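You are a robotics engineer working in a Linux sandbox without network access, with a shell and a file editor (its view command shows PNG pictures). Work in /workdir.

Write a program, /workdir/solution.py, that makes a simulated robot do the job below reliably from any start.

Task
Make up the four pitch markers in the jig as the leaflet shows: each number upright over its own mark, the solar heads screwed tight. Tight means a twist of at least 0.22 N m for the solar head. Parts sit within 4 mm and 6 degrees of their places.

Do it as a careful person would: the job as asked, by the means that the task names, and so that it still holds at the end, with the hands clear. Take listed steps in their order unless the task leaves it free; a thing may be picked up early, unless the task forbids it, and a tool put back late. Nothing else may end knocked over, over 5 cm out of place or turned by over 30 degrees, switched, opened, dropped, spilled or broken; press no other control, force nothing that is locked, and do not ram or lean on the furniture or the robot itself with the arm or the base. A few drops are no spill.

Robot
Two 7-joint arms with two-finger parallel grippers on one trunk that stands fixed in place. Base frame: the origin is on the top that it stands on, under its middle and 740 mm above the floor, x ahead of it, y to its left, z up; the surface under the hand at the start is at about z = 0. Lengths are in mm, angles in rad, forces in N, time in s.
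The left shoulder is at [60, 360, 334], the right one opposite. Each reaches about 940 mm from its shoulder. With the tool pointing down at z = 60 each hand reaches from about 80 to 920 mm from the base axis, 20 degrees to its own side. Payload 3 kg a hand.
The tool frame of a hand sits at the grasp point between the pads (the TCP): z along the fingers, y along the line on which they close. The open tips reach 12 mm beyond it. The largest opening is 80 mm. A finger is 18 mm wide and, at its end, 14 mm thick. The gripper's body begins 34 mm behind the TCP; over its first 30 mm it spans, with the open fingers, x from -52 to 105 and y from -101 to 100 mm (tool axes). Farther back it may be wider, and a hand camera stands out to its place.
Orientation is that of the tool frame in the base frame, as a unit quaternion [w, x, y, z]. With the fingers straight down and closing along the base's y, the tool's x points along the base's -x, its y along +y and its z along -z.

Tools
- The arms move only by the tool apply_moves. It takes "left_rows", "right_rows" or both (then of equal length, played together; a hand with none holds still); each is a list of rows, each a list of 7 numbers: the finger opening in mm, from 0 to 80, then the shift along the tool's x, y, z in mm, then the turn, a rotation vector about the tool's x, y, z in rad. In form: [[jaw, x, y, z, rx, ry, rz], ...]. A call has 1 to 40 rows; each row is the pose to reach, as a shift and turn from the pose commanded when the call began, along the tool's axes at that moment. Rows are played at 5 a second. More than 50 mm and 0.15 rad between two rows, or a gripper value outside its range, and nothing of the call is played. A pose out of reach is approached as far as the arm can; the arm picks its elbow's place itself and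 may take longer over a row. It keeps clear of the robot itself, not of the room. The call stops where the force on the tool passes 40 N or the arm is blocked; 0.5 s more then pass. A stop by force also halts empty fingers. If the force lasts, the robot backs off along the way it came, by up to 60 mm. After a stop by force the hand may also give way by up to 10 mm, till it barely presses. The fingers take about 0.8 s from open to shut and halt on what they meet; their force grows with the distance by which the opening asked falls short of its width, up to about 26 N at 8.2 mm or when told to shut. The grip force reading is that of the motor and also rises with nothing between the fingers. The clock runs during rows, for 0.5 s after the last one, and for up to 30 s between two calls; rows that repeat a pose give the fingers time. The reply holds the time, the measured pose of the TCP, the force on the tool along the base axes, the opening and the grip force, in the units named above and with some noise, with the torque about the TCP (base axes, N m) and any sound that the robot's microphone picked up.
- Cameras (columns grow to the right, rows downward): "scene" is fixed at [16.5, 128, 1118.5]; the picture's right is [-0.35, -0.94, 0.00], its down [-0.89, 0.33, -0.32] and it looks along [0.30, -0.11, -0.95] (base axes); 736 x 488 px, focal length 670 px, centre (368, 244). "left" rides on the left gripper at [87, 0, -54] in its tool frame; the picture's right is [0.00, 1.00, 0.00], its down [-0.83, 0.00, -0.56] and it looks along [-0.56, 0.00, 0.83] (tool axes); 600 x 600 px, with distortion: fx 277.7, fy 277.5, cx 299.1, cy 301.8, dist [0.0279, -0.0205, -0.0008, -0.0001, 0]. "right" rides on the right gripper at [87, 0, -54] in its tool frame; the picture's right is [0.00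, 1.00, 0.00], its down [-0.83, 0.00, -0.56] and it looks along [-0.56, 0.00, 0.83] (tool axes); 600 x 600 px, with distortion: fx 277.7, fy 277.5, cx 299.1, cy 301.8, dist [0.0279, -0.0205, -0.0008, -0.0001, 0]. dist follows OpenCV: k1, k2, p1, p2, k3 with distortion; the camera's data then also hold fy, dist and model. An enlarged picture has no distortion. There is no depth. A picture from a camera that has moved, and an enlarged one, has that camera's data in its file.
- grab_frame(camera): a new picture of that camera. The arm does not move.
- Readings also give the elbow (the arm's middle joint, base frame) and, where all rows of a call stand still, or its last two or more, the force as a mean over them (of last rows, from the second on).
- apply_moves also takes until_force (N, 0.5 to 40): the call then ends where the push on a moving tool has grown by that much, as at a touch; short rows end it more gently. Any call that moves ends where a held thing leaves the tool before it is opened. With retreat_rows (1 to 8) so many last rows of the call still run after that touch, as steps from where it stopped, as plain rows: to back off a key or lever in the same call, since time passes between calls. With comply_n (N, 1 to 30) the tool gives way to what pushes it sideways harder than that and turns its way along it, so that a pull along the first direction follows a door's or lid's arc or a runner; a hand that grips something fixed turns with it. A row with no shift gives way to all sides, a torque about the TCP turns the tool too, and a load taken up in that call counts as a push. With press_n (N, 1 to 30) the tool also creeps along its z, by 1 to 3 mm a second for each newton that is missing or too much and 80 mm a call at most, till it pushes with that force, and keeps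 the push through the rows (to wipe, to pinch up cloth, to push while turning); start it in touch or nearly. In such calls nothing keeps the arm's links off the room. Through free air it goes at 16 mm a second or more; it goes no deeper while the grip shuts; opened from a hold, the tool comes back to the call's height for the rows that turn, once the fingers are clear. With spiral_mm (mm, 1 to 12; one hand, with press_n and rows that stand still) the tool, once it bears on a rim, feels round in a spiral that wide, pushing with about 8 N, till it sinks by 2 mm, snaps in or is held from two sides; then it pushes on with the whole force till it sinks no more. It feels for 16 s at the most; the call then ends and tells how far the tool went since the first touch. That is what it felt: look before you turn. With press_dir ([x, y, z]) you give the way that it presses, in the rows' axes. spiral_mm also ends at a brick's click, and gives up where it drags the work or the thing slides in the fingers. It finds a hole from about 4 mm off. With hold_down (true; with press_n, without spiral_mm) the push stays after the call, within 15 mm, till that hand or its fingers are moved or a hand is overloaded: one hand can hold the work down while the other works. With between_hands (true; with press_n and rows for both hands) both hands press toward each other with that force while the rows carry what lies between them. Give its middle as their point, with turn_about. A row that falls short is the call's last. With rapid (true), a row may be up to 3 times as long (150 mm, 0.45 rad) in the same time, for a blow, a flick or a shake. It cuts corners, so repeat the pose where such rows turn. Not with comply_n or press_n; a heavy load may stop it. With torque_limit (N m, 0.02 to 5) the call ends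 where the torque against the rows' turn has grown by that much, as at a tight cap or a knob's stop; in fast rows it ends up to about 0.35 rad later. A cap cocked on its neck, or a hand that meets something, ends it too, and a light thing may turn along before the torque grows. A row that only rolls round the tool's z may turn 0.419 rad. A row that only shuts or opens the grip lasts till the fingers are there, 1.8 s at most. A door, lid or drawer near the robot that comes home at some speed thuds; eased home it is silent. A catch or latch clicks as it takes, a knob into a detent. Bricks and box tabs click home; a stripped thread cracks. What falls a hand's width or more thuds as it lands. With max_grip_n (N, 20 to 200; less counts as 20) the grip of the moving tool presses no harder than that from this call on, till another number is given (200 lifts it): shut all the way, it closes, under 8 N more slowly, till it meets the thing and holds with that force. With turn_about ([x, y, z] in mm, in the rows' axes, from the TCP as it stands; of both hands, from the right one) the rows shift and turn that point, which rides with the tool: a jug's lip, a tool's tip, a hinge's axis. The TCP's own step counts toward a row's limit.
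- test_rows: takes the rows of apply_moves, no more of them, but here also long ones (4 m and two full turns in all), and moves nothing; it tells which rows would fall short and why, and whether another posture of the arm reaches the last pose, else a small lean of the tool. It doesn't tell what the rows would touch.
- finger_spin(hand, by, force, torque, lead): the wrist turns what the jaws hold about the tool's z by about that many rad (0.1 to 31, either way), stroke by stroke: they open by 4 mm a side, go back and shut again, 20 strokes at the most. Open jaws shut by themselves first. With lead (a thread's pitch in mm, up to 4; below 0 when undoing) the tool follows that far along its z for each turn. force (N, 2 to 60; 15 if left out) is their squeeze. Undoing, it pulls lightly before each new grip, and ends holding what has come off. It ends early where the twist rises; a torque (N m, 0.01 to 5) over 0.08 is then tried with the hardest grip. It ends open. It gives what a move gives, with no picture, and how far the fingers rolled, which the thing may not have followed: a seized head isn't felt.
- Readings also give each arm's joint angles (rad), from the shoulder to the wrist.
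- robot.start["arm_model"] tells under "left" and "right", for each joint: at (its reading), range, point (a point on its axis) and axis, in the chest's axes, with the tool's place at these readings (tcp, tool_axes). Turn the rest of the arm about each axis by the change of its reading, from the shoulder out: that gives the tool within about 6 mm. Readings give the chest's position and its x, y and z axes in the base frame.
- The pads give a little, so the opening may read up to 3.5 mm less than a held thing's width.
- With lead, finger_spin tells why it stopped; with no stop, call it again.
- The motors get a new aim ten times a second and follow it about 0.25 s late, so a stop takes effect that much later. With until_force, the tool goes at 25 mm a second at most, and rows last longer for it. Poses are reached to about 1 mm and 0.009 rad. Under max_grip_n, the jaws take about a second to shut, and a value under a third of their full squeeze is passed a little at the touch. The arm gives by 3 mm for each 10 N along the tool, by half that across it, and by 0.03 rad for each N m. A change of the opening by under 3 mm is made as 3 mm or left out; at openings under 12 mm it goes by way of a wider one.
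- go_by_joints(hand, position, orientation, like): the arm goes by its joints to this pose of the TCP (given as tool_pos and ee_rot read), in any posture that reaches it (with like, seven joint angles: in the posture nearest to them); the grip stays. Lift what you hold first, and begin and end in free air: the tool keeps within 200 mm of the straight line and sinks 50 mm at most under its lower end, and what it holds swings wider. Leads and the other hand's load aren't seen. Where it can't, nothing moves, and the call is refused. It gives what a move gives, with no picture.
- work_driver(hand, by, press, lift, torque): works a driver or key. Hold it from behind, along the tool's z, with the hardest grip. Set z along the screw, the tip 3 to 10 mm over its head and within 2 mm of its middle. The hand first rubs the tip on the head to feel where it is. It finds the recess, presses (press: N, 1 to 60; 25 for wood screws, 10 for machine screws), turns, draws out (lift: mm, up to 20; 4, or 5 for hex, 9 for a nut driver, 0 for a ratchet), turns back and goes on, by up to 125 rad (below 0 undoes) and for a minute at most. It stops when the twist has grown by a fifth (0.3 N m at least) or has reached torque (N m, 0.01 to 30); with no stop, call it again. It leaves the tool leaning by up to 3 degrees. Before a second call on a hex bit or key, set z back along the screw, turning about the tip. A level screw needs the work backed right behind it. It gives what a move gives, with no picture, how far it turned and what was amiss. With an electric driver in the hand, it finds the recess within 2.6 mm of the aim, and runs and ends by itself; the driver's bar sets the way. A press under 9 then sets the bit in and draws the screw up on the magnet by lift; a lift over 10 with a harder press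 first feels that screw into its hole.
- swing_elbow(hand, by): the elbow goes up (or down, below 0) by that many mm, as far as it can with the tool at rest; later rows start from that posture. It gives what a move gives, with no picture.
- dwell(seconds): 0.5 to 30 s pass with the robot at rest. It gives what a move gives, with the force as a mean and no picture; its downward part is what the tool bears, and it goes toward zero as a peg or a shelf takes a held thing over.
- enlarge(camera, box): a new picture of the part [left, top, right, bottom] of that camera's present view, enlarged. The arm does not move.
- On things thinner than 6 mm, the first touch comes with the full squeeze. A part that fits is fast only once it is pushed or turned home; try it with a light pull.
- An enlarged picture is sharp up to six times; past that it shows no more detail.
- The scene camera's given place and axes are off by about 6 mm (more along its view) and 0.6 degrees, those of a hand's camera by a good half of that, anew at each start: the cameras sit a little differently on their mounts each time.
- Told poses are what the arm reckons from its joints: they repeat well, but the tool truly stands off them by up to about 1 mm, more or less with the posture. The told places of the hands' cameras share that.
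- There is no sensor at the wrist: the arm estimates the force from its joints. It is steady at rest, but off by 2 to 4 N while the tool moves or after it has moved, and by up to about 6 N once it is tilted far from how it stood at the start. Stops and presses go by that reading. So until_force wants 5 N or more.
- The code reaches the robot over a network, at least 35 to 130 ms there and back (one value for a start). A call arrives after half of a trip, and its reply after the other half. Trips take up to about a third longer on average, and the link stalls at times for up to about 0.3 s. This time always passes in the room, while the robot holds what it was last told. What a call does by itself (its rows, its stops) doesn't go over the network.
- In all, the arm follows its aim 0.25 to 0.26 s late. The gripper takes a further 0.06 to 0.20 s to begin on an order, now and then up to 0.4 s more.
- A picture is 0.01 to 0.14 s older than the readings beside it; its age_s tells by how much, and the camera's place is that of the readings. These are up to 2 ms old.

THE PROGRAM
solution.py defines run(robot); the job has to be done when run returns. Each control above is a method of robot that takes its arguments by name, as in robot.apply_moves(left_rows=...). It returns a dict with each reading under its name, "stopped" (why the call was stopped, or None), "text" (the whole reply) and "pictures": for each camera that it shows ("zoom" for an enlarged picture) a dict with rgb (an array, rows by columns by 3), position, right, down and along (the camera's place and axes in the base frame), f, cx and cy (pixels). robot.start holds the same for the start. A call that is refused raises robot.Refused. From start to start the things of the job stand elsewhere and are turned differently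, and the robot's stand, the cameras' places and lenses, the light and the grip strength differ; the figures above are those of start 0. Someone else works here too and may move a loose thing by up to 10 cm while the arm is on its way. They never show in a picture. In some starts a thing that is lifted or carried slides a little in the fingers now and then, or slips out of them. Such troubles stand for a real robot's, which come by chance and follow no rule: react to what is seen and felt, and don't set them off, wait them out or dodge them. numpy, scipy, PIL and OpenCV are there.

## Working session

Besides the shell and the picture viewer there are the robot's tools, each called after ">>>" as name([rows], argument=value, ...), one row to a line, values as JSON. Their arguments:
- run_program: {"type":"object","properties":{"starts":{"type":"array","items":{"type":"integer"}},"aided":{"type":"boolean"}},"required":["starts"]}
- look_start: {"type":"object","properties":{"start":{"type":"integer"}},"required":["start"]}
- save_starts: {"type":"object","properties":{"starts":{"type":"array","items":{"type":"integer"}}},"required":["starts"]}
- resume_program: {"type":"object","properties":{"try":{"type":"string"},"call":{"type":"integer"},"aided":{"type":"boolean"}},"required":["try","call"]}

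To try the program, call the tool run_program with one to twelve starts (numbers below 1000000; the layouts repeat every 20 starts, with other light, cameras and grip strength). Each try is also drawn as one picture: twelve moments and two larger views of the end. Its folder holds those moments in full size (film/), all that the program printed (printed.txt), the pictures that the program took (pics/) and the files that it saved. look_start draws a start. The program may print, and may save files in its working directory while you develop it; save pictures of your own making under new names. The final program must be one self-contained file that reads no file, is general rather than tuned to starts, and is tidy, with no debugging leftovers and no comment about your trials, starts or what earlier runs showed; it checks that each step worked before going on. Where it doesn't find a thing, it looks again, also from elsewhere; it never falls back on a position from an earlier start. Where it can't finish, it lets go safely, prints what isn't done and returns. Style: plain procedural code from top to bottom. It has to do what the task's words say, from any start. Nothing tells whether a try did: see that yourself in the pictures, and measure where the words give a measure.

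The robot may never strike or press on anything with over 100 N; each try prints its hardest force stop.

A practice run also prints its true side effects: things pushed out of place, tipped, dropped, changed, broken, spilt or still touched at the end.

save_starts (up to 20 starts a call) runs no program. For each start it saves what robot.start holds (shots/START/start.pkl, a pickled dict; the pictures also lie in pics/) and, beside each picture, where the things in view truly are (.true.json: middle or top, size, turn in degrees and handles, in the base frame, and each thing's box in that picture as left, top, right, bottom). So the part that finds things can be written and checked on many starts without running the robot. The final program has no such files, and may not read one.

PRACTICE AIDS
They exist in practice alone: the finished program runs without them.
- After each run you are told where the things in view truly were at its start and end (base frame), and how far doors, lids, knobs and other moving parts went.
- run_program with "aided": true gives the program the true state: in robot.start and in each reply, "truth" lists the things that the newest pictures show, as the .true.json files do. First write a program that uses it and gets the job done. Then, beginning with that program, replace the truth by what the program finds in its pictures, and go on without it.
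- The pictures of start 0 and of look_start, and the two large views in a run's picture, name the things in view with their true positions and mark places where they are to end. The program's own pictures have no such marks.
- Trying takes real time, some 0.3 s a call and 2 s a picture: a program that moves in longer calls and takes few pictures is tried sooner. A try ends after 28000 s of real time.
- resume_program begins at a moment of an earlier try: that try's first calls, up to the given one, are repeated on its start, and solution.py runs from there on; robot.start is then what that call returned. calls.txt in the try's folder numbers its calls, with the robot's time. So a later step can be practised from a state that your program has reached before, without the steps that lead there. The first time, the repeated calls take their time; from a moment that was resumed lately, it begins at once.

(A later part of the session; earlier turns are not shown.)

```bash
cd /workdir && cat src/8_handle.py
```

```text
# ---------------------------------------------------------------- planning grips

def seat_pose(hand, name, hole, yaw=0):
    return world.jig_for[hand] @ make_pose((0, hole, SEAT[name]), spin(Z, yaw))


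def resting_places(hand, name, bodies):
    """For each way in which a part may rest: poses on the open table in which the hand can grip it nearer its top."""
    points = to_base(world.jig, corners(range(-200, 300, 20), range(-500, 501, 20), (-30,)))
    merit = np.min([np.minimum(distance(body, points), 120) for body in bodies[1:]], 0)
    merit -= abs(length((points - shoulder(hand))[:, :2]) - 480) / 5 + length(points - world.jig[:3, 3]) / 20
    places = [[] for _ in rests(name)]
    for _ in range(3):
        spot = points[merit.argmax()]
        merit[length(points - spot) < 150] = -np.inf
        for yaw, (poses, (pitch, height)) in product(range(0, 360, 30), zip(places, rests(name))):
            grip = tool_pose(spot, yaw, min(pitch, 45))
            way = follow(hand, [grip, shifted(grip, 70 * Z)])
            if way and clearances(hand, way, 80, bodies[1:]).min() > 12:
                poses.append(make_pose((*spot[:2], height), spin(Z, yaw) @ spin(Y, pitch)))
    return places


def above(load, goal):
    """The tool pose that holds the load clear over its goal, in line with it."""
    over_post = goal[2, 3] > JIG_TOP and load.name != "stake"
    clear = SEAT["stake"] + HALF["stake"] + 12 if over_post else 15
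    return raised(goal, JIG_TOP + clear + HALF[load.name]) @ np.linalg.inv(load.hold)


def failures_near(hand, pose):
    """How often about this pose has been tried in vain in the present step."""
    return sum(hand == other and max(np.divide(gap(pose, tried), (15, 25))) < 1 for other, tried in world.failed)


def plan_delivery(hand, load, goals, rank, bodies):
    """The goal that the load is best brought to, and where the tool lets go of it; None if there is no way.

    The rank is 0 for a seat in a marker, and higher the more grips are still to come.
    """
    options, drops = [], [0, 2, *range(4, (TABLE_DROP if rank else SEAT_DROP)[load.name] + 1, 4)]
    for goal in goals:
        releases = [shifted(goal @ np.linalg.inv(load.hold), drop * Z) for drop in drops]
        for release in islice((pose for pose in releases if pose[2, 2] < 0.1
                               and hand_room([pose], load.opening, bodies).min() > 1.2), 1):
            way = follow(hand, [above(load, goal), release, release @ make_pose(-50 * Z)])
            if way and (room := clearances(hand, way, load.opening, bodies)).min() > 1:
                turned = abs(wrapped(heading(release[:3, 1]) - heading(world.jig[:3, 1])))
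                cost = (awkwardness(hand, way, room) + (release - releases[0])[2, 3] / 4 + turned / 400
                        + 5 * failures_near(hand, release) + min(sum(gap(tool(hand), above(load, goal))) / 50, 1))
                options.append(Record(goal=goal, release=release, rank=rank, cost=cost))
    return min(options, key=lambda option: option.cost, default=None)


def plan_seating(hand, load, hole, bodies):
    """The best way into the marker in this hole; None if there is none, or no hole is given."""
    yaws = range(0, 360, 120 if load.name in NUMBER else 90 if load.name == "stake" else 20)
    return plan_delivery(hand, load, [seat_pose(hand, load.name, hole, yaw) for yaw in yaws if hole], 0, bodies)


def plan_setting_down(hand, load, places, bodies):
    """The best way onto the table, as nearly upright as the grip allows; None if there is none."""
    for rank, poses in enumerate(places, 1):
        rolls = [make_pose(axes=spin(Z, roll)) for roll in range(0, 360, 2) if poses]
        roll = min(rolls, key=lambda roll: (poses[0] @ roll)[2, :3] @ load.hold[2, :3], default=None)
        if plan := plan_delivery(hand, load, [pose @ roll for pose in poses], rank, bodies):
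            return plan
    return None


def grips(part, step):
    """Ways to take a part from above, so many degrees apart: the tool's pose, the width gripped, and a cost."""
    axis, half = part.pose[:3, 2], HALF[part.name]
    pitch = np.degrees(np.arctan2(length(axis[:2]), axis[2]))
    frame = make_pose(part.pose[:3, 3], spin(Z, heading(axis + 1e-4 * X)) @ spin(Y, pitch))
    for yaw, tilt in product(np.arange(0, 360, step), np.arange(-180, 180, step)):
        off_end = min(abs(tilt), 180 - abs(tilt)) if part.name == "lens" else abs(tilt)
        cost = (off_end / 30) ** 2 + (0 < tilt < 120) + 10 * (tilt < -120)  # the camera needs room over the table
        if part.name == "stake":
            cost += 5 * (off_end != 45)
            for extra, height in enumerate((22, 46, -2, -45)):
                yield frame @ tool_pose(height * Z, yaw, tilt), 2 * RADIUS["stake"], cost + 2 * extra
        else:
            height = (half - 4.5) * np.clip(2 - abs(tilt) / 45, -1, 1)
            yield frame @ tool_pose(height * Z, yaw, tilt), 2 * RADIUS[part.name], cost
            if tilt == 90:
                yield frame @ tool_pose(0 * Z, yaw, tilt) @ make_pose(axes=spin(Z, 90)), 2 * half, 15
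                yield frame @ tool_pose(0 * Z, yaw, tilt) @ make_pose(axes=spin(Z, -90)), 2 * half, 15


def backed_off(pose, height):
    """The tool pose drawn upward, but not along the line on which the fingers close."""
    up = Z - pose[2, 1] * pose[:3, 1]
    return shifted(pose, height * up / length(up))


def free_grips(part, step, spare, more=(), like=None):
    """The grips that an arm can take up with the fingers so much wider than the part, roughly the best first.

    more are further obstacles; with like, only grips close to that one count.
    """
    bodies = {hand: [*obstacles(hand, part), *part_solids([part], padded=True), *more] for hand in HANDS}
    near = [body for body in bodies["left"] if distance(body, part.pose[:3, 3]) < 170]
    options = []
    for pose, span, cost in grips(part, step):
        if pose[2, 2] > -0.55 or abs(pose[2, 1]) > 0.6 or like and max(gap(pose, like.pose)) > 16:
            continue
        cost += (np.arccos(min(-pose[2, 2], 1)) / 0.52) ** 2 + 10 * abs(pose[2, 1])
        across = length(np.cross(pose[:3, 2], part.pose[:3, 2]))
        for back in np.arange(3 * across, min(12.1, 7 / (across + 1e-6)), 3):
            drawn = pose @ make_pose(-back * Z)
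            room = hand_room([drawn], span + spare, near)
            if room.min() > 1.3:
                options.append((cost + back / 3 + crowding(room), cost + back / 3, drawn, span))
                break
    options.sort(key=lambda option: option[0])
    for (_, cost, pose, span), hand in product(options, [like.hand] if like else HANDS):
        way = follow(hand, [pose, backed_off(pose, 70)])
        if way and (room := clearances(hand, way, span + spare, bodies[hand])).min() > 0.8:
            overhead = hand_room([shifted(pose, height * Z) for height in (110, 150, 190)], span + spare, bodies[hand])
            cost += awkwardness(hand, way, room) + crowding(overhead) + 5 * failures_near(hand, pose)
            cost += 2 * min(sum(gap(tool(hand), backed_off(pose, 70))) / 30, 1)
            yield Record(hand=hand, pose=pose, span=span, opening=span + spare, cost=cost)


def as_load(part, pose, opening):
    """The part as the tool holds it when it grips in this pose. Either end of a lens may be its top."""
    hold = np.linalg.inv(pose) @ part.pose
    hold = flipped(hold) if part.name == "lens" and hold[2, 2] > 0 else hold
    return Record(name=part.name, opening=opening, hold=hold, tries=0)


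def plan_grip(part, hole, like=None):
    """The grip that brings a part nearest to its seat, with the rank of that move; None if there is none."""
    bodies, others = {hand: obstacles(hand, part) for hand in HANDS}, []
    for step, spare, count in ((15, 14, 40), (7.5, 7, 100)):
        for grip in sorted(islice(free_grips(part, step, spare, like=like), count), key=lambda grip: grip.cost):
            grip.load, grip.rank = as_load(part, grip.pose, grip.opening), 0
            if not failures_near(grip.hand, grip.pose) and plan_seating(grip.hand, grip.load, hole, bodies[grip.hand]):
                return grip
            grip.cost += 14 - spare
            others.append(grip)
    places = {hand: resting_places(hand, part.name, bodies[hand]) for hand in {grip.hand for grip in others}}
    best = None
    for grip in sorted(others, key=lambda grip: grip.cost + 15 * grip.load.hold[2, 2])[:12]:
        plan = plan_setting_down(grip.hand, grip.load, places[grip.hand], bodies[grip.hand])
        if plan and (not best or grip.cost + 20 * plan.rank < best.cost + 20 * best.rank):
            best, best.rank = grip, plan.rank
        if best and best.rank == 1:
            break
    return best


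# ---------------------------------------------------------------- picking and placing

def forget(part):
    """Takes a part off the list of loose ones; it is looked for anew unless a hand takes it up."""
    world.loose = [other for other in world.loose if other is not part]
    world.last_seen = part.pose[:3, 3]


def find_again(name):
    spot, world.last_seen = world.last_seen, None
    seek([name], spot)


def choose_grip(parts, hole, former):
    """The first of the parts that can be gripped, and how. The former grip is kept while it is as good."""
    for part in parts:
        grip = former and plan_grip(part, hole, former)
        if not grip or grip.rank > former.rank:
            grip = plan_grip(part, hole)
        if grip:
            return part, grip
    for part in parts:
        forget(part)
    raise Setback(f"no {title(parts[0].name)} can be reached")


def approach(name, hole, spot):
    """Brings a hand over the part of this name nearest to a spot, following it if it moves; gives it and its grip."""
    grip = None
    for count in range(8):
        if not named(name, world.loose):
            seek([name], spot)
        parts = sorted(named(name, world.loose), key=lambda part: length(part.pose[:3, 3] - spot))
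        if not parts:
            raise Setback(f"no {title(name)} can be found")
        if not parts[0].read and count < 2:
            note_parts(look_across(parts[0].pose[:3, 3], heading(parts[0].pose[:3, 2]) + 180 * count))
            continue
        part, grip = choose_grip(parts, hole, grip)
        over, spot, world.aim = backed_off(grip.pose, 70), part.pose[:3, 3], (grip.hand, grip.pose)
        if count and max(gap(tool(grip.hand), over)) < 9:
            if part.view is world.view:
                return part, grip
            forget(part)
            raise Setback(f"the {title(name)} doesn't show where it was")
        travel(grip.hand, over)
        set_jaw(grip.hand, 80)
        note_parts(look(grip.hand))
    raise Setback(f"the {title(name)} doesn't keep still")


def pick(name, hole, spot):
    """Takes up a part of this name, unless a hand holds one already; gives the hand."""
    for hand in HANDS:
        if world.load[hand]:
            return hand
    part, grip = approach(name, hole, spot)
    hand = grip.hand
    forget(part)
    world.jaw[hand] = grip.opening
    arrive(hand, backed_off(grip.pose, 32), 15)
    arrive(hand, grip.pose, 3, until_force=10)
    settle(hand, grip.pose)
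    set_jaw(hand, 0)
    if abs(width(hand) + 1 - grip.span) > 3.5:
        set_jaw(hand, grip.opening)
        raise Setback(f"the fingers didn't close on the {title(name)}")
    world.load[hand], world.last_seen = as_load(part, tool(hand), grip.opening), None
    arrive(hand, backed_off(grip.pose, 100 if part.pose[2, 3] > JIG_TOP else 50), 15)
    return hand


def check_hold(hand):
    """Reads anew how a sleeve's number stands in the fingers."""
    load = world.load[hand]
    if load.name in NUMBER:
        view = look(hand)
        held = tool(hand) @ load.hold
        pose = read_number(view, load.name, refine_pose([view], load.name, held, (3, 3, 3, 0, 0, 0), tool(hand)))
        if pose is not None:
            load.hold = np.linalg.inv(tool(hand)) @ make_pose(held[:3, 3], pose[:3, :3])


def carry(hand, hole):
    """Brings the load over its seat, or over the table if it needs another grip; gives the plan."""
    load = world.load[hand]
    load.tries += 1
    for count in range(5):
        bodies = obstacles(hand)
        plan = (load.tries < 3 and plan_seating(hand, load, hole, bodies)
                or plan_setting_down(hand, load, resting_places(hand, load.name, bodies), bodies))
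        if not plan:
            break
        over, world.aim = above(load, plan.goal), (hand, plan.release)
        if count and max(gap(tool(hand), over)) < 6:
            settle(hand, over)
            return plan
        travel(hand, over)
        check_hold(hand)
    raise Setback(f"the {title(load.name)} can't be brought to its place")


def press_down(hand, goal, **options):
    """Pushes lightly downward while the tool goes slowly to a pose."""
    start = tool(hand)
    rows = rows_for(hand, between(start, goal, 5) + [goal] * 3)
    act(world.robot.apply_moves, **rows, press_n=9, press_dir=(-start[2, :3]).tolist(), **options)


def shortfall(hand, plan):
    return (tool(hand) - plan.release)[2, 3]


def twist_in(hand, plan):
    """Twists a stake whose point is in the hole to and fro till its square drops in; tells whether it did."""
    start, bodies, entered = tool(hand), obstacles(hand), max(shortfall(hand, plan) - 7, SLIDE)
    for turn in (0, 7, 15, 0, -7, -15, 0, 15, 0, -15, 0, 15):
        goal = nudged(start, np.radians([0, 0, 0, 0, 0, turn]), plan.goal)
        goal[2, 3] = tool(hand)[2, 3]
        if shortfall(hand, plan) > entered and hand_room([goal], width(hand), bodies).min() > 1:
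            press_down(hand, goal)
    return shortfall(hand, plan) <= entered


def feel_in(hand, plan):
    """Helps on a load that has touched short of its seat. A stake that is far short stands beside its hole."""
    load = world.load[hand]
    if load.name != "stake" or (tool(hand) @ load.hold - plan.goal)[2, 3] > 41:
        press_down(hand, tool(hand), spiral_mm=7)
    if load.name == "stake" and not twist_in(hand, plan):
        load.hold = load.hold @ make_pose(axes=spin(Z, 45))  # its square lies further round than the twist went
    else:
        glide(hand, shifted(tool(hand), -max(shortfall(hand, plan), 0) * Z), 4, until_force=15)


def put(hand, hole):
    """Lowers the load into its marker, or else onto the table, and lets go."""
    load, plan = world.load[hand], carry(hand, hole)
    glide(hand, plan.release, 4, until_force=8)
    if shortfall(hand, plan) > (7 if load.name == "head" else SLIDE) and not plan.rank:
        feel_in(hand, plan)
    if shortfall(hand, plan) > SLIDE:
        glide(hand, raised(tool(hand), above(load, plan.goal)[2, 3]), 10)
        raise Setback(f"the {title(load.name)} doesn't go home")
    world.load[hand], world.last_seen = None, plan.goal[:3, 3]
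    set_jaw(hand, load.opening)
    if plan.rank:
        world.upset.update([load.name] if plan.rank > 1 else [])
        world.loose.append(Record(name=load.name, pose=plan.goal, view=None, read=True, score=1))
    glide(hand, tool(hand) @ make_pose(-50 * Z), 15)
    set_jaw(hand, 80)


def read_seat(view, name, hole):
    """The pose of the part of this name that is in the marker; None if the picture shows none."""
    seat = seat_pose(view.hand, name, hole)
    if name in NUMBER:
        return read_number(view, name, refine_pose([view], name, seat, (1, 1, 0, 0, 0, 0)), 6)
    pose = refine_pose([view], name, seat, (0.5, 0.5, 5, 0, 0, 0))
    there = search_pose(view, name, [pose], 0)[0] > 0.36 and gap(pose, seat)[0] < 7
    return read_way_up(view, name, pose) if there else None


def seen_in_seat(name, hole):
    """Reads a seat from where the nearer hand stands, then from elsewhere."""
    middle = seat_pose("left", name, hole)[:3, 3]
    pose = read_seat(look(min(HANDS, key=lambda hand: length(tool(hand)[:3, 3] - middle))), name, hole)
    for yaw in (0, 60):
        if pose is None:
            view = look_across(middle, yaw)
            pose = view and read_seat(view, name, hole)
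    return pose


def askew(sleeve):
    """The degrees by which the number of a sleeve in this pose is turned away from the jig's front."""
    return wrapped(heading(sleeve[:3, 0]) - heading(world.jig[:3, 0]), 120)


def check_seat(name, hole):
    """Finds out where the part has got to since it left the fingers; tells whether it sits right in its marker."""
    seat = seat_pose("left", name, hole)
    pose = seen_in_seat(name, hole) if length((world.last_seen - seat[:3, 3])[:2]) < 30 else None
    if pose is None:
        find_again(name)
        return False
    world.last_seen = None
    if pose[2, 2] < 0 or name in NUMBER and abs(askew(pose)) > 4.5:
        world.loose.append(Record(name=name, pose=pose, view=None, read=True, score=1))
        raise Setback(f"the {title(name)} sits the wrong way round")
    world.fitted.append(Record(name=name, hole=hole, pose=seat))
    return True


def straighten(hand, hole):
    """Turns a marker by its head, within the stake's play in the hole, till its number is over the mark."""
    colour = next(part.name for part in world.fitted if part.hole == hole and part.name in NUMBER)
    angles = []
    while True:
        sleeve = read_seat(look(hand), colour, hole)
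        if sleeve is None:
            raise Setback(f"the number {NUMBER[colour]} doesn't show")
        angles.append(askew(sleeve))
        turn = angles[-1] - min(angles[0] + PLAY, 0)  # turning further back would undo the head
        if abs(turn) < 2.5 or len(angles) == 5:
            break
        set_jaw(hand, 0)
        goal = tool(hand) @ make_pose(axes=spin(Z, np.clip(turn, -5, 5)))
        act(world.robot.apply_moves, **rows_for(hand, between(tool(hand), goal, 10) + [goal]), torque_limit=0.12)
        set_jaw(hand, 66)
    if abs(angles[-1]) > 5.5:
        print(f"the number {NUMBER[colour]} stays turned by {angles[-1]:.0f} degrees")


def tighten(hole):
    """Screws down the head that rests on the stud in this hole."""
    options = []
    for hand, yaw in product(HANDS, range(0, 360, 30)):
        pose = tool_pose(seat_pose(hand, "head", hole)[:3, 3] + 8.5 * Z, yaw)
        way = follow(hand, [shifted(pose, 50 * Z)] + [pose @ make_pose(axes=spin(Z, turn)) for turn in (0, -30, 30)])
        if way and (room := clearances(hand, way, 66, obstacles(hand))).min() > 1:
            cost = awkwardness(hand, way, room) + 5 * failures_near(hand, pose)
            cost += min(sum(gap(tool(hand), pose)) / 300, 2)
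            options.append((cost, hand, pose))
    if not options:
        raise Setback("the head can't be reached from above")
    _, hand, pose = min(options, key=lambda option: option[0])
    world.aim = (hand, pose)
    travel(hand, shifted(pose, 50 * Z))
    world.jaw[hand] = 66
    arrive(hand, pose, 5, until_force=10)
    settle(hand, pose)
    for _ in range(4):
        stopped = act(world.robot.finger_spin, hand=hand, by=31, lead=1.25, torque=0.45)
        if stopped:
            break
    set_jaw(hand, 66)
    if "torque asked for" not in str(stopped):
        raise Setback(f"the head didn't come tight: {stopped}")
    straighten(hand, hole)
    glide(hand, shifted(tool(hand), 50 * Z), 15)
```

```bash
cd /workdir && cat src/1_base.py src/9_run.py
```

```text
"""Makes up four pitch markers in their jig: stakes, number sleeves, lenses, solar heads.

The hand cameras find the jig, are calibrated on it and find the loose parts. Then, in the leaflet's
order, each part is looked at, picked up, set in and checked in a picture; each head is screwed tight.
One arm works while the other is parked. A part that has moved or fallen is looked for and taken anew.

Lengths are in mm. A pose is a 4 x 4 matrix in the base frame. A part's z axis is its axis of
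symmetry and points up once the part is in its marker.
"""
from itertools import islice, permutations, product
from types import SimpleNamespace as Record

import cv2
import numpy as np
from scipy.ndimage import gaussian_filter1d
from scipy.optimize import least_squares
from scipy.spatial.transform import Rotation

HANDS = ("left", "right")
SIDE = {"left": 1, "right": -1}
OTHER = {"left": "right", "right": "left"}
X, Y, Z = np.eye(3)

NUMBER = {"green": "11", "blue": "12", "red": "13", "yellow": "14"}
RADIUS = {"stake": 8, "lens": 19.8, "head": 27, **dict.fromkeys(NUMBER, 21.8)}
HALF = {"stake": 71, "lens": 14, "head": 9, **dict.fromkeys(NUMBER, 25)}
SEAT = {"stake": 23, "lens": 69, "head": 92, **dict.fromkeys(NUMBER, 30)}  # middle over the jig's top
SEAT_DROP = {"stake": 12, "lens": 20, "head": 4, **dict.fromkeys(NUMBER, 20)}  # how high up a part may be let go
TABLE_DROP = {"stake": 24, "lens": 4, "head": 4, **dict.fromkeys(NUMBER, 4)}
STAKE = ((2, -71, -64), (7, -64, -23), (19, -23, -18), (8, -18, 60), (4, 60, 71))  # radius, from, to
BORE = 8.7
PANEL = 17.8
STROKES = {  # each digit as one line, from its middle
    "1": ((-5, 5.7), (0.7, 9), (0.7, -9), (-5.2, -9), (6.2, -9)),
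    "2": ((-5.3, 5.5), (-3.5, 8.2), (0, 9.2), (3.5, 8.2), (5, 5), (4, 1.5), (-3, -4.5), (-5.7, -9), (5.8, -9)),
    "3": ((-5.3, 6), (-3, 8.6), (0, 9.2), (3.5, 8.3), (5, 5), (3.5, 1.5), (-0.5, 0.2), (4, -1.2), (5.4, -4.7),
          (3.7, -8.3), (0, -9.3), (-3.5, -8.5), (-5.7, -5.7)),
    "4": ((3.6, -9), (3.6, 9), (2, 9), (-6.6, -4.6), (7, -4.6))}
HOLES = (135, 45, -45, -135)
JIG_TOP = 50
BENCH = (  # what is fixed round the jig: its middle from the jig's top, and its half sizes
    (-25 * Z, 30, 180, 25), (-50 * Z, 12, 202, 8),  # the jig and its lugs
    (935 * X, 500, 2000, 2000), (-1300 * Y, 2000, 500, 2000),  # the walls
    ((352, 472, -10), 48, 45))  # the ball of twine
CRADLE_HEIGHT = 28
PLAY = 7  # degrees that a stake can turn in its hole
SLIDE = 16  # how far a part may slide down in the fingers and still be held
LEAN = Rotation.from_euler("y", 27, degrees=True).as_matrix()  # of the leaflet
LEVERS = np.array([700, 700, 500, 600, 300, 300, 130])  # mm that the hand moves for each rad of a joint

world = Record()


class Setback(Exception):
    """A step that didn't work and may be tried again."""


class Refusal(Setback):
    """A move that the robot didn't begin."""


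def named(name, parts):
    return [part for part in parts if part.name == name]


def title(name):
    return f"sleeve {NUMBER[name]}" if name in NUMBER else name


# ---------------------------------------------------------------- geometry

def spin(axis, degrees):
    return cv2.Rodrigues(np.radians(degrees) * np.asarray(axis, float))[0]


def make_pose(position=(0, 0, 0), axes=np.eye(3)):
    pose = np.eye(4)
    pose[:3, :3], pose[:3, 3] = axes, position
    return pose


def tool_pose(position, yaw=0, tilt=0):
    """Fingers down, then tilted so that the camera's side rises, then turned about the vertical."""
    return make_pose(position, spin(Z, yaw) @ spin(Y, 180 + tilt))


def shifted(pose, shift):
    return make_pose(pose[:3, 3] + shift, pose[:3, :3])


def flipped(pose):
    return pose @ make_pose(axes=spin(X, 180))


def nudged(pose, twist, frame):
    """The pose after a shift and a turn along and about the axes of another frame."""
    return frame @ make_pose(twist[:3], cv2.Rodrigues(twist[3:])[0]) @ np.linalg.inv(frame) @ pose


def to_base(pose, points):
    return np.asarray(points) @ pose[:3, :3].T + pose[:3, 3]


def to_local(pose, points):
    return (np.asarray(points) - pose[:3, 3]) @ pose[:3, :3]


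def length(vectors):
    return np.linalg.norm(vectors, axis=-1)


def heading(vector):
    return np.degrees(np.arctan2(vector[1], vector[0]))


def wrapped(degrees, period=360):
    return (degrees + period / 2) % period - period / 2


def corners(*ranges):
    return np.array(list(product(*ranges)), float)


def solid(pose, *half, padded=False):
    """A box with three half sizes, or a cylinder with a radius and half a height. A padded one may be grazed."""
    return Record(pose=pose, half=half, padded=padded)


def distance(body, points):
    local = abs(to_local(body.pose, points))
    if len(body.half) == 2:
        local = np.stack([length(local[..., :2]), local[..., 2]], -1)
    return length(np.maximum(local - body.half, 0)) + np.minimum((local - body.half).max(-1), 0)


def profile(name):
    """A part as cylinders: radius, low end and high end."""
    return STAKE if name == "stake" else [(RADIUS[name], -HALF[name], HALF[name])]


def part_solids(parts, padded=False):
    return [solid(part.pose @ make_pose((low + high) / 2 * Z), radius, (high - low) / 2, padded=padded)
            for part in parts for radius, low, high in profile(part.name)]


def part_points(name):
    ring = np.array([spin(Z, angle)[:, 0] for angle in range(0, 360, 30)])
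    return np.vstack([radius * ring + z * Z for radius, *ends in profile(name) for z in np.linspace(*ends, 4)])


# ---------------------------------------------------------------- the job

def keep_trying(step, *arguments):
    """Repeats a step until it tells that it is done; gives False if it never is."""
    world.failed = []
    for _ in range(14):
        world.aim = None
        try:
            if step(*arguments):
                return True
        except Setback as setback:
            print(setback)
            world.failed += [world.aim] if world.aim else []
    return False


def cramped_parts():
    """The loose parts that the finished markers would leave no room to grip."""
    markers = [solid(world.jig @ make_pose((0, hole, 50)), RADIUS["head"] + 8, 55) for hole in HOLES]
    return [part for part in world.loose if part.name != "stake" and not any(free_grips(part, 15, 14, markers))]


def move_aside(part):
    """Stands a part in an open place on the table."""
    if world.last_seen is None:
        put(pick(part.name, None, part.pose[:3, 3]), None)
    find_again(part.name)
    return all(gap(part.pose, other.pose)[0] > 20 for other in world.loose)


def fit(name, hole):
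    """Brings a part of this name into the marker in this hole, or a step nearer; tells whether it is in."""
    if not any(part.hole == hole for part in named(name, world.fitted)):
        if world.last_seen is None:
            put(pick(name, hole, to_base(world.jig, hole * Y)), hole)
        if not check_seat(name, hole):
            return False
    if name == "head":
        tighten(hole)
    return True


def stand_clear(hand):
    """Puts down what the hand holds and takes it away from the work."""
    if world.load[hand]:
        put(hand, None)
    park(hand)
    return True


def begin(robot):
    """Starts the record of all that is known about the robot and the work."""
    world.robot, world.reading = robot, dict(robot.start)
    world.jaw, world.load = dict.fromkeys(HANDS, 80), dict.fromkeys(HANDS)
    world.mount, world.cast = dict.fromkeys(HANDS, np.zeros(6)), {}  # each hand camera's errors of place and colour
    world.jig, world.jig_for = None, {}  # the jig's pose, and the same as each arm reckons it
    world.leaflet, world.cradle = None, []
    world.loose, world.fitted = [], []
    world.view = None  # the newest picture
    world.last_seen = None  # the place of a part that is neither held nor on a list
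    world.upset = set()  # the names of parts that may have fallen over
    world.aim, world.failed = None, []  # the hand and pose being tried, and those that haven't worked in this step


def run(robot):
    begin(robot)
    try:
        colours = survey()
        for part in cramped_parts():
            if plan_grip(part, None):
                keep_trying(move_aside, part)
        steps = list(zip(["stake"] * 4 + list(colours) + ["lens"] * 4 + ["head"] * 4, HOLES * 4))
        while steps and keep_trying(fit, *steps[0]):
            steps.pop(0)
        for name, hole in steps:
            print(f"not done: the {title(name)} of marker {HOLES.index(hole) + 1} from the left")
    except Setback as setback:
        print(f"no marker is done: {setback}")
    for hand in sorted(HANDS, key=lambda hand: tool(hand)[2, 3]):
        keep_trying(stand_clear, hand)
```

```bash
cd /workdir && ls runs | tail -5; ls runs/036_start103; cat runs/036_start103/printed.txt; grep -n "finger_spin" runs/036_start103/calls.txt | cut -c1-250; tail -60 runs/036_start103/calls.txt | cut -c1-220
```

```text
035_start57
035_start58
035_start59
036_start103
036_start107
calls.txt
film
film.png
pics
printed.txt
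solution.py
the sleeve 11 slipped out of the fingers
346:346 748.5 s finger_spin
347:347 771.0 s finger_spin
373:373 893.3 s finger_spin
407:407 1025.5 s finger_spin
439:439 1146.3 s finger_spin
440:440 1168.6 s finger_spin
386 916.7 s apply_moves
387 918.2 s apply_moves
388 919.8 s apply_moves
389 922.5 s apply_moves
390 925.5 s go_by_joints
391 926.6 s apply_moves
392 929.0 s apply_moves
393 930.2 s apply_moves
394 931.8 s apply_moves
395 933.1 s apply_moves
396 934.2 s dwell
397 934.3 s grab_frame
398 937.1 s go_by_joints
399 939.6 s go_by_joints
400 941.4 s go_by_joints
401 943.1 s go_by_joints
402 944.3 s apply_moves
403 945.5 s dwell
404 945.6 s grab_frame
405 948.3 s go_by_joints
406 951.3 s apply_moves
407 1025.5 s finger_spin
408 1026.6 s dwell
409 1026.8 s grab_frame
410 1029.0 s apply_moves
411 1032.6 s apply_moves
412 1034.2 s apply_moves
413 1035.3 s dwell
414 1035.5 s grab_frame
415 1037.2 s apply_moves
416 1042.6 s go_by_joints
417 1045.2 s go_by_joints
418 1046.9 s go_by_joints
419 1048.0 s dwell
420 1048.2 s grab_frame
421 1051.3 s apply_moves
422 1054.3 s apply_moves
423 1055.3 s apply_moves
424 1056.4 s apply_moves
425 1058.1 s apply_moves
426 1059.7 s apply_moves
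427 1062.2 s apply_moves
428 1064.3 s go_by_joints
429 1065.6 s apply_moves
430 1067.0 s apply_moves
431 1069.1 s apply_moves
432 1070.6 s apply_moves
433 1072.2 s apply_moves
434 1073.8 s apply_moves
435 1075.0 s dwell
436 1075.1 s grab_frame
437 1078.9 s go_by_joints
438 1082.0 s apply_moves
439 1146.3 s finger_spin
440 1168.6 s finger_spin
441 1169.8 s dwell
442 1169.9 s grab_frame
443 1171.6 s apply_moves
444 1174.0 s go_by_joints
445 1176.3 s go_by_joints
```

```bash
cd /workdir && sed -n 340,380p runs/036_start103/calls.txt; ls runs/036_start103/pics | tail -50; cat t30.py
```

```text
340 674.6 s apply_moves
341 675.8 s apply_moves
342 676.9 s dwell
343 677.0 s grab_frame
344 681.4 s go_by_joints
345 684.2 s apply_moves
346 748.5 s finger_spin
347 771.0 s finger_spin
348 772.1 s dwell
349 772.2 s grab_frame
350 773.9 s apply_moves
351 778.1 s go_by_joints
352 780.9 s go_by_joints
353 783.8 s go_by_joints
354 786.5 s go_by_joints
355 787.7 s dwell
356 787.8 s grab_frame
357 791.2 s apply_moves
358 794.3 s apply_moves
359 796.0 s apply_moves
360 797.7 s apply_moves
361 800.5 s apply_moves
362 802.4 s go_by_joints
363 804.3 s go_by_joints
364 805.5 s apply_moves
365 808.0 s apply_moves
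366 809.3 s apply_moves
367 810.9 s apply_moves
368 812.1 s apply_moves
369 813.3 s dwell
370 813.4 s grab_frame
371 815.3 s go_by_joints
372 818.3 s apply_moves
373 893.3 s finger_spin
374 894.3 s apply_moves
375 895.5 s dwell
376 895.6 s grab_frame
377 897.3 s apply_moves
378 901.1 s go_by_joints
379 903.7 s go_by_joints
380 906.2 s go_by_joints
265_left.json
265_left.png
280_left.json
280_left.png
288_left.json
288_left.png
294_right.json
294_right.png
308_right.json
308_right.png
315_left.json
315_left.png
329_left.json
329_left.png
334_right.json
334_right.png
349_right.json
349_right.png
355_left.json
355_left.png
369_left.json
369_left.png
375_right.json
375_right.png
389_right.json
389_right.png
396_right.json
396_right.png
403_left.json
403_left.png
418_left.json
418_left.png
425_left.json
425_left.png
433_right.json
433_right.png
446_right.json
446_right.png
454_left.json
454_left.png
460_left.json
460_left.png
465_left.json
465_left.png
471_right.json
471_right.png
487_right.json
487_right.png
495_right.json
495_right.png
import off
from off import *
ims=[];rel=[];M=[]
bt=best_turn;log=[]
def spy(*a):
    r=bt(*a);log.append((*r,a[1].mean()));return r
off.best_turn=spy
for d in sorted(glob.glob('runs/03[045]*')):
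    prev=None
    for r in records(d):
        if 'straighten' not in r['who']: continue
        v=load_view(r);hole=r['step'][1];col=next(p.name for p in world.fitted if p.hole==hole and p.name in NUMBER)
        T={n:min((t for t in r['truth'] if nm(t)==n),key=lambda t:length(t['centre']-seat_pose('left',n,hole)[:3,3]),default=None) for n in('stake','head',col)}
        if None in T.values(): continue
        a=wrapped(T['head']['yaw']-T['stake']['yaw'])
        if prev and prev[0]==hole: rel.append(int(wrapped(a-prev[1])))
        prev=(hole,a);log.clear();p=read_seat(v,col,hole);b=max(log[:3]);tr=wrapped(T[col]['yaw']+90,120)
        M.append((b[0],wrapped(b[1],120)-tr))
        if p is None:
            print(d[5:],col,round(b[0],2),wrapped(b[1],120),tr,round(b[2],2),round(heading(r['tool'][:3,1])-90))
            ims.append(crop(v,seat_pose('left',col,hole)[:3,3],col,refine_pose([v],col,seat_pose(v.hand,col,hole),(1,1,0,0,0,0)),f'{d[5:]} {b[0]:.2f}',240))
print(rel);M=np.array(M);print(len(M),np.percentile(M[:,0],[0,5,25,50,95]).round(2),np.percentile(M[:,1],[0,5,25,50,75,95,100]))
cv2.imwrite('m.png',mont(ims,4))
```

```bash
cd /workdir && cat src/2_pictures.py src/3_parts.py
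```

```text
# ---------------------------------------------------------------- pictures

def make_view(picture, hand, hand_pose, opening):
    """A picture with its camera's calibrated pose, and a mask of what the gripper leaves free."""
    axes = Rotation.from_matrix(np.transpose([picture[k] for k in ("right", "down", "along")]))
    told = make_pose(picture["position"], axes.as_matrix())
    rgb = cv2.GaussianBlur(np.asarray(picture["rgb"], np.float32), (0, 0), 0.8)
    view = Record(hand=hand, rgb=rgb, log=np.log(rgb + 12), told=told,
                  pose=nudged(told, world.mount[hand], told),
                  focal=np.array([picture["f"], picture.get("fy", picture["f"])]),
                  middle=np.array([picture["cx"], picture["cy"]]),
                  dist=picture.get("dist", np.zeros(5)), free=np.ones(rgb.shape[:2], np.float32))
    boxes = [corners((-20, 20), (-100, 100), (-50, -32))]
    for side in (-1, 1):
        pad = corners((-10, 10), side * (opening / 2 + np.array([-1, 15])), (-9, 13))
        root = corners((-12, 12), side * (opening / 2 + np.array([7, 28])), (-38, -22))
        boxes.append(np.vstack([pad, root]))
    for box in boxes:
        rays = to_local(view.pose, to_base(hand_pose, box))
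        pixels = rays[:, :2] / rays[:, 2:] * view.focal + view.middle
        cv2.fillConvexPoly(view.free, cv2.convexHull(pixels.astype(np.int32)), 0)
    return view


def project(view, points, pose=None):
    """Pixels of points in the base frame; far outside the picture for those behind the camera."""
    rays = to_local(view.pose if pose is None else pose, points)
    depth = np.maximum(rays[..., 2], 1)
    x, y = rays[..., 0] / depth, rays[..., 1] / depth
    k1, k2, p1, p2, k3 = view.dist
    r = np.minimum(x * x + y * y, 2.6)
    gain = 1 + r * (k1 + r * (k2 + r * k3)) + np.clip(2 * (p1 * y + p2 * x), -0.05, 0.05)
    return np.stack([x * gain + p2 * r, y * gain + p1 * r], -1) * view.focal + view.middle


def sample(image, pixels):
    """The image's values at a two-dimensional array of pixels; zero outside it."""
    return cv2.remap(image, np.clip(pixels, -99, 9999).astype(np.float32), None, cv2.INTER_LINEAR)


def pixels_per_mm(view, point):
    return view.focal[0] / max(to_local(view.pose, point)[2], 30)


def table_grid(height):
    """Points 2 mm apart on a level plane over the whole table, indexed by x, then y."""
    x, y = np.meshgrid(np.arange(-100, 860, 2.0), np.arange(-900, 900, 2.0), indexing="ij")
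    return np.stack([x, y, np.full_like(x, height)], -1)


def ramp(values, zero, one):
    return np.clip((values - zero) / (one - zero), 0, 1).astype(np.float32)


def match_turned(image, step, size, angles, pattern):
    """Best response, and its angle, of a plan view to a pattern turned by each of the angles.

    pattern(along, across) gives two masks: where the image should be high, and where low.
    """
    span = np.arange(-(size // step), size // step + 1) * step
    offsets = corners(span, span, (0,)).reshape(len(span), len(span), 3)
    responses = []
    for angle in angles:
        high, low = pattern(*(offsets @ spin(Z, angle)).transpose(2, 0, 1)[:2])
        responses.append(cv2.filter2D(image, -1, high / high.sum() - low / low.sum()))
    return np.max(responses, 0), np.array(angles)[np.argmax(responses, 0)]


def peaks(response, least, apart, count):
    found = np.argwhere((response >= cv2.dilate(response, np.ones((apart, apart)))) & (response > least))
    return sorted(map(tuple, found), key=lambda index: -response[index])[:count]


def colour_cast(view):
    """The log colour of a grey thing in this camera, judged from the wooden table."""
    red, blue = view.log[..., 0] - view.log[..., 1], view.log[..., 2] - view.log[..., 1]
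    wood = (red > 0.08) & (red < 0.6) & (blue < -0.1) & (blue > -0.8) & (view.free > 0)
    return np.array([np.median(red[wood]) - 0.34, 0, np.median(blue[wood]) + 0.28], np.float32)


def likeness(view):
    """For each name of a part, and for paper, how well each pixel's colour suits it, from 0 to 1."""
    if not hasattr(view, "likeness"):
        log = view.log - world.cast[view.hand]
        red, blue = log[..., 0] - log[..., 1], log[..., 2] - log[..., 1]
        hue, strength = np.degrees(np.arctan2(blue, red)), np.hypot(red, blue)

        def tinted(middle, spread, least):
            return ramp(abs(wrapped(hue - middle)), spread + 8, spread) * ramp(strength, least, least + 0.12)

        wood = tinted(-42, 14, 0.2) * view.free
        level = log[..., 1]
        usual = (level * wood).sum() / (wood.sum() + 1)
        size = (int(view.focal[0] / 5),) * 2
        over_wood = level - (cv2.blur(level * wood, size) + 0.01 * usual) / (cv2.blur(wood, size) + 0.01)
        grey = ramp(strength, 0.38, 0.24)
        dull = np.maximum(grey, ramp(view.rgb.max(2), 16, 8))
        view.likeness = {
            "green": tinted(-122, 32, 0.15), "blue": tinted(122, 20, 0.15), "red": tinted(0, 17, 0.3),
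            "yellow": tinted(-78, 14, 0.2), "lens": grey * ramp(over_wood, -0.6, -0.1),
            "stake": dull * ramp(over_wood, 0.9, 0.4), "head": np.maximum(dull, tinted(105, 30, 0.1)),
            "panel": tinted(105, 25, 0.2), "wood": wood, "grey": grey, "paper": grey * ramp(level - usual, -0.4, 0)}
    return view.likeness


def edge_normals(view, points, along, inward):
    """Pixels of edge points, their unit normals toward the inner side, and their lengths in pixels."""
    pixels = project(view, points)
    step = project(view, points + along) - pixels
    normals = step[:, ::-1] * (-1, 1) / (length(step)[:, None] + 1e-9)
    normals *= np.sign(((project(view, points + inward) - pixels) * normals).sum(1))[:, None]
    return pixels, normals, length(step)


def find_edges(view, pixels, normals, reach, rising):
    """Offsets along the normals to the clearest edges, and a trust in each.

    Where rising is set, only an edge that is brighter on the inner side counts.
    """
    offsets = np.arange(-reach - 2, reach + 2.01, 0.25)
    lines = pixels[:, None] + offsets[:, None] * normals[:, None]
    slope = 4 * gaussian_filter1d(np.sqrt(sample(view.rgb, lines) + 12), 3, axis=1, order=1)
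    slope = np.where(np.reshape(rising, (-1, 1)), slope.sum(2) / 1.7, length(slope))
    best = (slope * (1 - 0.6 * (offsets / (reach + 2)) ** 2)).argmax(1)
    trust = ramp(slope[np.arange(len(best)), best], 0.08, 0.4) * (sample(view.free, lines).min(1) > 0.99)
    return offsets[best], trust


# ---------------------------------------------------------------- seeing the parts

def edge_rows(points, along, inward, weight=1, rising=0):
    """Bits of edge, one a row: point, direction, inner side, weight, and whether the inner side is brighter."""
    rows = np.zeros((len(points), 11))
    rows[:, :3], rows[:, 3:6], rows[:, 6:9], rows[:, 9], rows[:, 10] = points, along, inward, weight, rising
    return rows


def line_edges(start, end, inward, weight=1, rising=0):
    count = int(length(end - start) / 3) + 1
    step = (end - start) / count
    return edge_rows(start + (np.arange(count)[:, None] + 0.5) * step, step, inward, weight, rising)


def cylinder_edges(eye, radius, low, high, bore=0):
    """The edges of a cylinder about the z axis that show from the eye."""
    angles = np.linspace(0, 2 * np.pi, 48, endpoint=False)
    out = np.stack([np.cos(angles), np.sin(angles), 0 * angles], 1)
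    along = np.cross(Z, out) * angles[1]
    facing = out @ eye > radius
    rows = []
    for z, sign in ((low, -1), (high, 1)):
        if (eye[2] - z) * sign > 0:
            rows.append(edge_rows(out * radius + z * Z, along * radius, -out, np.where(facing, 0.2, 1)))
            if bore and abs(eye[2] - z) > 0.3 * length(eye):
                rows.append(edge_rows(out[::2] * bore + z * Z, along[::2] * 2 * bore, out[::2], 1, 1))
        else:
            rows.append(edge_rows(out * radius + z * Z, along * radius, -sign * Z)[facing])
    if length(eye[:2]) > 1.05 * radius:
        for sign in (-1, 1):
            side = spin(Z, heading(eye) + sign * np.degrees(np.arccos(radius / length(eye[:2]))))[:, 0]
            rows.append(line_edges(side * radius + low * Z, side * radius + high * Z, -side))
    return np.vstack(rows)


def stake_edges(eye):
    """Post, stud, collar and the square, pointed spike."""
    across = np.cross(Z, eye) / length(eye[:2])
    post, stud, collar = (cylinder_edges(eye, *size) for size in ((8, -12, 59), (4, 62, 71), (19, -23, -18)))
    stud[:, 9] *= 0.3
    rows = [post[(post[:, 2] > -12) & (abs(post[:, :3] @ across) > 4.5)], stud[stud[:, 2] > 62],
            collar[abs(collar[:, :3] @ across) > 11]]
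    square = corners((-1, 1), (-1, 1), (0,))
    order = np.argsort(square @ across / (length(eye[:2]) - 7 * square[:, :2] @ eye[:2] / length(eye[:2])))
    for corner, inward in ((square[order[0]], across), (square[order[-1]], -across)):
        rows.append(line_edges(7 * corner - 29 * Z, 7 * corner - 55.5 * Z, inward))
        rows.append(line_edges(7 * corner - 55.5 * Z, 2 * corner - 71 * Z, inward))
    rows.append(line_edges(-2 * across - 71 * Z, 2 * across - 71 * Z, Z))
    return np.vstack(rows)


def behind_jig(eye, points):
    rays = (eye - points) / length(eye - points)[:, None]
    steps = to_local(world.jig, points + np.arange(4, 90, 4)[:, None, None] * rays)
    return (abs(steps + 25 * Z) < (30, 180, 24)).all(2).any(0)


def outline(view, name, pose):
    """The edges that a part in this pose shows: their rows, pixels, normals and weights, and the share in sight."""
    eye = to_local(pose, view.pose[:3, 3])
    if name == "stake":
        rows = stake_edges(eye)
    else:
        rows = cylinder_edges(eye, RADIUS[name], -HALF[name], HALF[name], 0 if name == "head" else BORE)
    points, axes = to_base(pose, rows[:, :3]), pose[:3, :3].T
    pixels, normals, spans = edge_normals(view, points, rows[:, 3:6] @ axes, rows[:, 6:9] @ axes)
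    weights = spans * rows[:, 9] / (spans @ rows[:, 9] + 1e-9)
    weights *= (sample(view.free, pixels[None])[0] > 0.99) & ~behind_jig(view.pose[:3, 3], points)
    return rows, pixels, normals, weights


def search_pose(view, name, poses, reach, colour=None):
    """Slides each pose's outline over the picture, by up to reach; the best score and its pose."""
    like, wood = likeness(view)[colour or name], likeness(view)["wood"]
    best = (0, poses[0])
    for pose in poses:
        rows, pixels, normals, weights = outline(view, name, pose)
        steps = np.arange(-(reach // 2), reach // 2 + 1) * 2
        shifts = corners(steps, steps, (0,))
        moves = (project(view, pose[:3, 3] + shifts) - project(view, pose[:3, 3]))[:, None]
        scale, places = pixels_per_mm(view, pose[:3, 3]), pixels + moves
        near, far = normals * max(1.5, 1.8 * scale), normals * max(3, 5 * scale)
        step = sample(view.log, places + near) - sample(view.log, places - near)
        bright = step.mean(2)
        contrast = np.where(rows[:, 10], 2 * bright, np.hypot(bright, 2 * length(step - bright[..., None])))
        inside = sample(like, places + far)
        outside = np.where((rows[:, 9] < 1) | (rows[:, 10] > 0), 1, sample(wood, places - far))
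        merits = np.tanh(3 * np.maximum(contrast - 0.05, 0)) * (0.3 + 0.7 * inside) * (0.4 + 0.6 * outside)
        filled = inside @ weights / (weights.sum() + 1e-9)
        scores = merits @ weights / max(weights.sum(), 0.75) * ramp(filled, 0.1, 0.5)
        if scores.max() > best[0]:
            best = (scores.max(), shifted(pose, shifts[scores.argmax()]))
    return best


def refine_pose(views, name, pose, play, frame=None, reach=3):
    """Fits a part's edges to the pictures. play bounds the shifts and turns along the frame's axes."""
    frame = make_pose(pose[:3, 3]) if frame is None else frame
    play = np.maximum(play, 1e-6)
    twist = np.zeros(6)
    for span in (reach, reach, reach / 2 + 0.5, 1.5, 1):
        now = nudged(pose, twist, frame)
        varied = [nudged(pose, twist + step, frame) for step in 1e-4 * np.eye(6)]
        slopes, misses, trusts = [], [], []
        for view in views:
            scale = pixels_per_mm(view, now[:3, 3])
            rows, pixels, normals, weights = outline(view, name, now)
            offsets, trust = find_edges(view, pixels, normals, span * scale, rows[:, 10])
            moved = np.array([project(view, to_base(other, rows[:, :3])) - pixels for other in varied])
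            slopes.append((moved * normals).sum(2).T / 1e-4 / scale)
            misses.append(offsets / scale)
            trusts.append(100 * trust * weights * min(scale, 2))
        slopes, misses, trusts = np.vstack(slopes), np.concatenate(misses), np.concatenate(trusts)
        step = np.zeros(6)
        for _ in range(5):
            weighted = slopes.T * trusts / (1 + ((misses - slopes @ step) / (span / 2.5)) ** 2)
            step = np.linalg.solve(weighted @ slopes + np.diag(play ** -2.0), weighted @ misses - twist / play ** 2)
        twist += step
    return nudged(pose, twist, frame)


def best_turn(ink, weights, pattern):
    """How well, at best, a ring of samples a degree apart matches a pattern, and the turn in degrees for that."""
    weights = weights / (weights.sum() + 1e-9)
    ink = ink - (weights * ink).sum()

    def turned_sums(first, second):
        return np.fft.irfft((np.fft.rfft(first) * np.fft.rfft(second).conj()).sum(0))

    spread = turned_sums(weights, pattern ** 2) - turned_sums(weights, pattern) ** 2
    matches = turned_sums(weights * ink, pattern) / np.sqrt(abs(spread) * (weights * ink ** 2).sum() + 1e-6)
    return matches.max(), matches.argmax()


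def read_number(view, name, pose, reach=1.5):
    """The sleeve's pose with an upright number on its -x side; None if none can be read within reach of its middle."""
    degree = np.radians(RADIUS[name])
    pattern = np.zeros((81, 120), np.uint8)
    for digit, place in zip(NUMBER[name], (-8.9, 8.3)):
        line = np.add(STROKES[digit], (place, 0)) / degree + (60, 40)
        cv2.polylines(pattern, [np.round(line).astype(np.int32)], False, 1, 9)
    pattern = cv2.GaussianBlur(np.tile(pattern, 3).astype(float), (0, 0), 2)
    normals = np.array([spin(Z, angle)[:, 0] for angle in range(360)])
    best = (0.66, None)
    for way_up, lift in product((pose, flipped(pose)), np.arange(-reach, reach + 1, 1.5)):
        points = to_base(way_up, RADIUS[name] * normals + (np.arange(-40, 41)[:, None, None] * degree + lift) * Z)
        rays, pixels = view.pose[:3, 3] - points, project(view, points)
        facing = (rays * (normals @ way_up[:3, :3].T)).sum(2) / length(rays)
        weights = ramp(facing, 0.1, 0.5) * sample(view.free, pixels)
        colours = sample(view.log, pixels)
        ink = -colours[..., 0] if name == "yellow" else colours.min(2)
        match, turn = best_turn(ink - (ink[:6].mean(0) + ink[-6:].mean(0)) / 2, weights, pattern)
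        if match > best[0] and weights.mean() > 0.06:
            best = (match, way_up @ make_pose(axes=spin(Z, turn)))
    return best[1]


def read_panel(view, pose):
    """The head's pose with its solar panel on the +z side; None if neither face is plain to see."""
    eye = to_local(pose, view.pose[:3, 3])
    pose = pose if eye[2] > 0 else flipped(pose)
    span = np.arange(-29, 29.1, 0.5)
    face = corners(span, span, (9.5,)).reshape(len(span), len(span), 3)
    pixels = project(view, to_base(pose, face))
    picture = sample(view.log[..., 0], pixels)
    picture -= cv2.GaussianBlur(picture, (0, 0), 8)
    matches = 0
    for angle in range(0, 90, 3):
        offsets = abs(face[18:-18, 18:-18] @ spin(Z, angle))[..., :2]
        outer = offsets.max(2) - PANEL
        frame_and_cross = ramp(np.where(outer > 0, outer, np.minimum(-outer, offsets.min(2))), 1.2, 0.6)
        pattern = cv2.GaussianBlur(frame_and_cross, (0, 0), 2.5)
        matches = np.maximum(matches, cv2.matchTemplate(picture, pattern, cv2.TM_CCOEFF_NORMED))
    if matches.max() > 0.55:
        return pose @ make_pose(face[40:-40, 40:-40].reshape(-1, 3)[matches.argmax()] * (1, 1, 0))
    plain = abs(eye[2]) > 0.4 * length(eye) and pixels_per_mm(view, pose[:3, 3]) > 0.9
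    bare = sample(view.free * (1 - likeness(view)["panel"]), pixels)[length(face[..., :2]) < 18].mean() > 0.95
    return flipped(pose) if plain and bare and "head" in world.upset else None


def read_way_up(view, name, pose):
    """The pose with the part's own top on its +z side; None if the picture doesn't tell."""
    if name in NUMBER:
        return read_number(view, name, pose)
    return read_panel(view, pose) if name == "head" else pose


def rests(name):
    """How a part may rest on the table, the best way first: its angle from upright and the height of its middle."""
    return [(98, 16.3)] if name == "stake" else [(0, HALF[name]), (90, RADIUS[name]), (180, HALF[name])]


def resting_poses(view, spot, pitch, height, headings):
    """Poses with their middle at a height on the line of sight through the spot."""
    eye = view.pose[:3, 3]
    middle = eye + (spot - eye) * (height - eye[2]) / (spot[2] - eye[2])
    return [make_pose(middle, spin(Z, angle) @ spin(Y, pitch)) for angle in headings]


def measure_part(view, name, pose, read=False):
    """A part as this picture shows it, at the height and slope of a rough pose. A number or panel adds to its score."""
    pose = refine_pose([view], name, pose, (9, 9, 0, 0, 0, 0.2 * length(pose[:2, 2])))
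    part = Record(name=name, pose=pose, view=view, read=read, score=search_pose(view, name, [pose], 0)[0])
    pose = read_way_up(view, name, pose)
    if pose is not None:
        printed = name in NUMBER or name == "head" and to_local(pose, view.pose[:3, 3])[2] > 0
        part.pose, part.read, part.score = pose, True, part.score + 0.3 * printed
    return part


def steepness(view, points):
    """The sine of the angle at which the camera looks down on the points."""
    rays = view.pose[:3, 3] - points
    return rays[..., 2] / length(rays)


def on_table(view, points):
    """Which points lie over the table, are seen steeply enough, and don't show against the leaflet or the robot."""
    x, y, _ = np.moveaxis(to_local(world.jig, points), -1, 0)
    clear = np.ones_like(view.free)
    sheet = to_base(world.leaflet, corners((0,), np.linspace(-210, 210, 9), np.linspace(0, 297, 9)) @ LEAN.T)
    cv2.fillConvexPoly(clear, cv2.convexHull(project(view, sheet).astype(np.int32)), 0)
    clear = (sample(clear, project(view, points)) > 0) | (to_local(world.leaflet, points)[..., 0] < -4)
    feet = length(np.stack([np.maximum(points[..., 0] - 60, 0), abs(points[..., 1]) - 360], -1)) < 95
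    feet |= length(points[..., :2]) < 70
    return (x < 450) & (points[..., 0] > -20) & (abs(y) < 645) & clear & ~feet & (steepness(view, points) > 0.5)


def find_round_parts(view, name):
    grid = table_grid(1.3 * HALF[name])[::2, ::2]
    like = sample(likeness(view)[name] * view.free, project(view, grid))
    response = cv2.GaussianBlur(like, (0, 0), 3.5) - cv2.GaussianBlur(like, (0, 0), 9)
    parts = []
    for index in peaks(response * on_table(view, grid), 0.12, 7, 12):
        score, pose = search_pose(view, name, resting_poses(view, grid[index], *rests(name)[0], [0]), 18)
        if score < 0.8 and name in world.upset:
            on_its_side = resting_poses(view, grid[index], *rests(name)[1], range(0, 180, 12))
            other, lying = search_pose(view, name, on_its_side, 14)
            if other > max(score + 0.05, 0.6):
                score, pose = other, lying
        if score > 0.33:
            parts.append(measure_part(view, name, pose))
    return parts


def find_stakes(view):
    grid = table_grid(CRADLE_HEIGHT)[::2, ::2]
    like = sample(likeness(view)["stake"] * view.free, project(view, grid))
    response, angles = match_turned(like, 4, 76, range(0, 180, 6), lambda along, across: (
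        ramp(abs(across), 9, 5) * (abs(along) < 66), ramp(abs(abs(across) - 20), 8, 4) * (abs(along) < 66)))
    parts = []
    for index in peaks(response * on_table(view, grid), 0.35, 9, 10):
        cradled = not world.cradle or min(length(slot[:3, 3] - grid[index]) for slot in world.cradle) < 40
        pitch, height = (90, CRADLE_HEIGHT) if cradled else rests("stake")[0]
        headings = angles[index] + np.array([-3, 0, 3, 177, 180, 183])
        score, pose = search_pose(view, "stake", resting_poses(view, grid[index], pitch, height, headings), 18)
        if score > 0.4:
            parts.append(measure_part(view, "stake", pose))
    return parts


def find_parts(view):
    """The loose parts that a picture shows, known and new. Of two finds that overlap, the better one counts."""
    found = [(part.score, part) for name in HALF
             for part in (find_stakes(view) if name == "stake" else find_round_parts(view, name))]
    for known in world.loose:
        score, pose = search_pose(view, known.name, [known.pose], 6)
        if score > 0.25 and steepness(view, pose[:3, 3]) > 0.3:
            part = measure_part(view, known.name, pose, known.read)
            found.append((part.score + 0.1, part))
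    parts = []
    for score, part in sorted(found, key=lambda find: -find[0] - 0.25 * (find[1].name in NUMBER)):
        sight = np.linspace(view.pose[:3, 3], 1.3 * part.pose[:3, 3] - 0.3 * view.pose[:3, 3], 200)
        others = parts + [other for other in world.fitted if length((other.pose - part.pose)[:2, 3]) > 10]
        least = 0.6 if part.read or part.name in NUMBER else 0.72 if part.name in world.upset else np.inf
        if score > least and all(distance(body, sight).min() > 0 for body in part_solids(others)):
            parts.append(part)
    return parts
```

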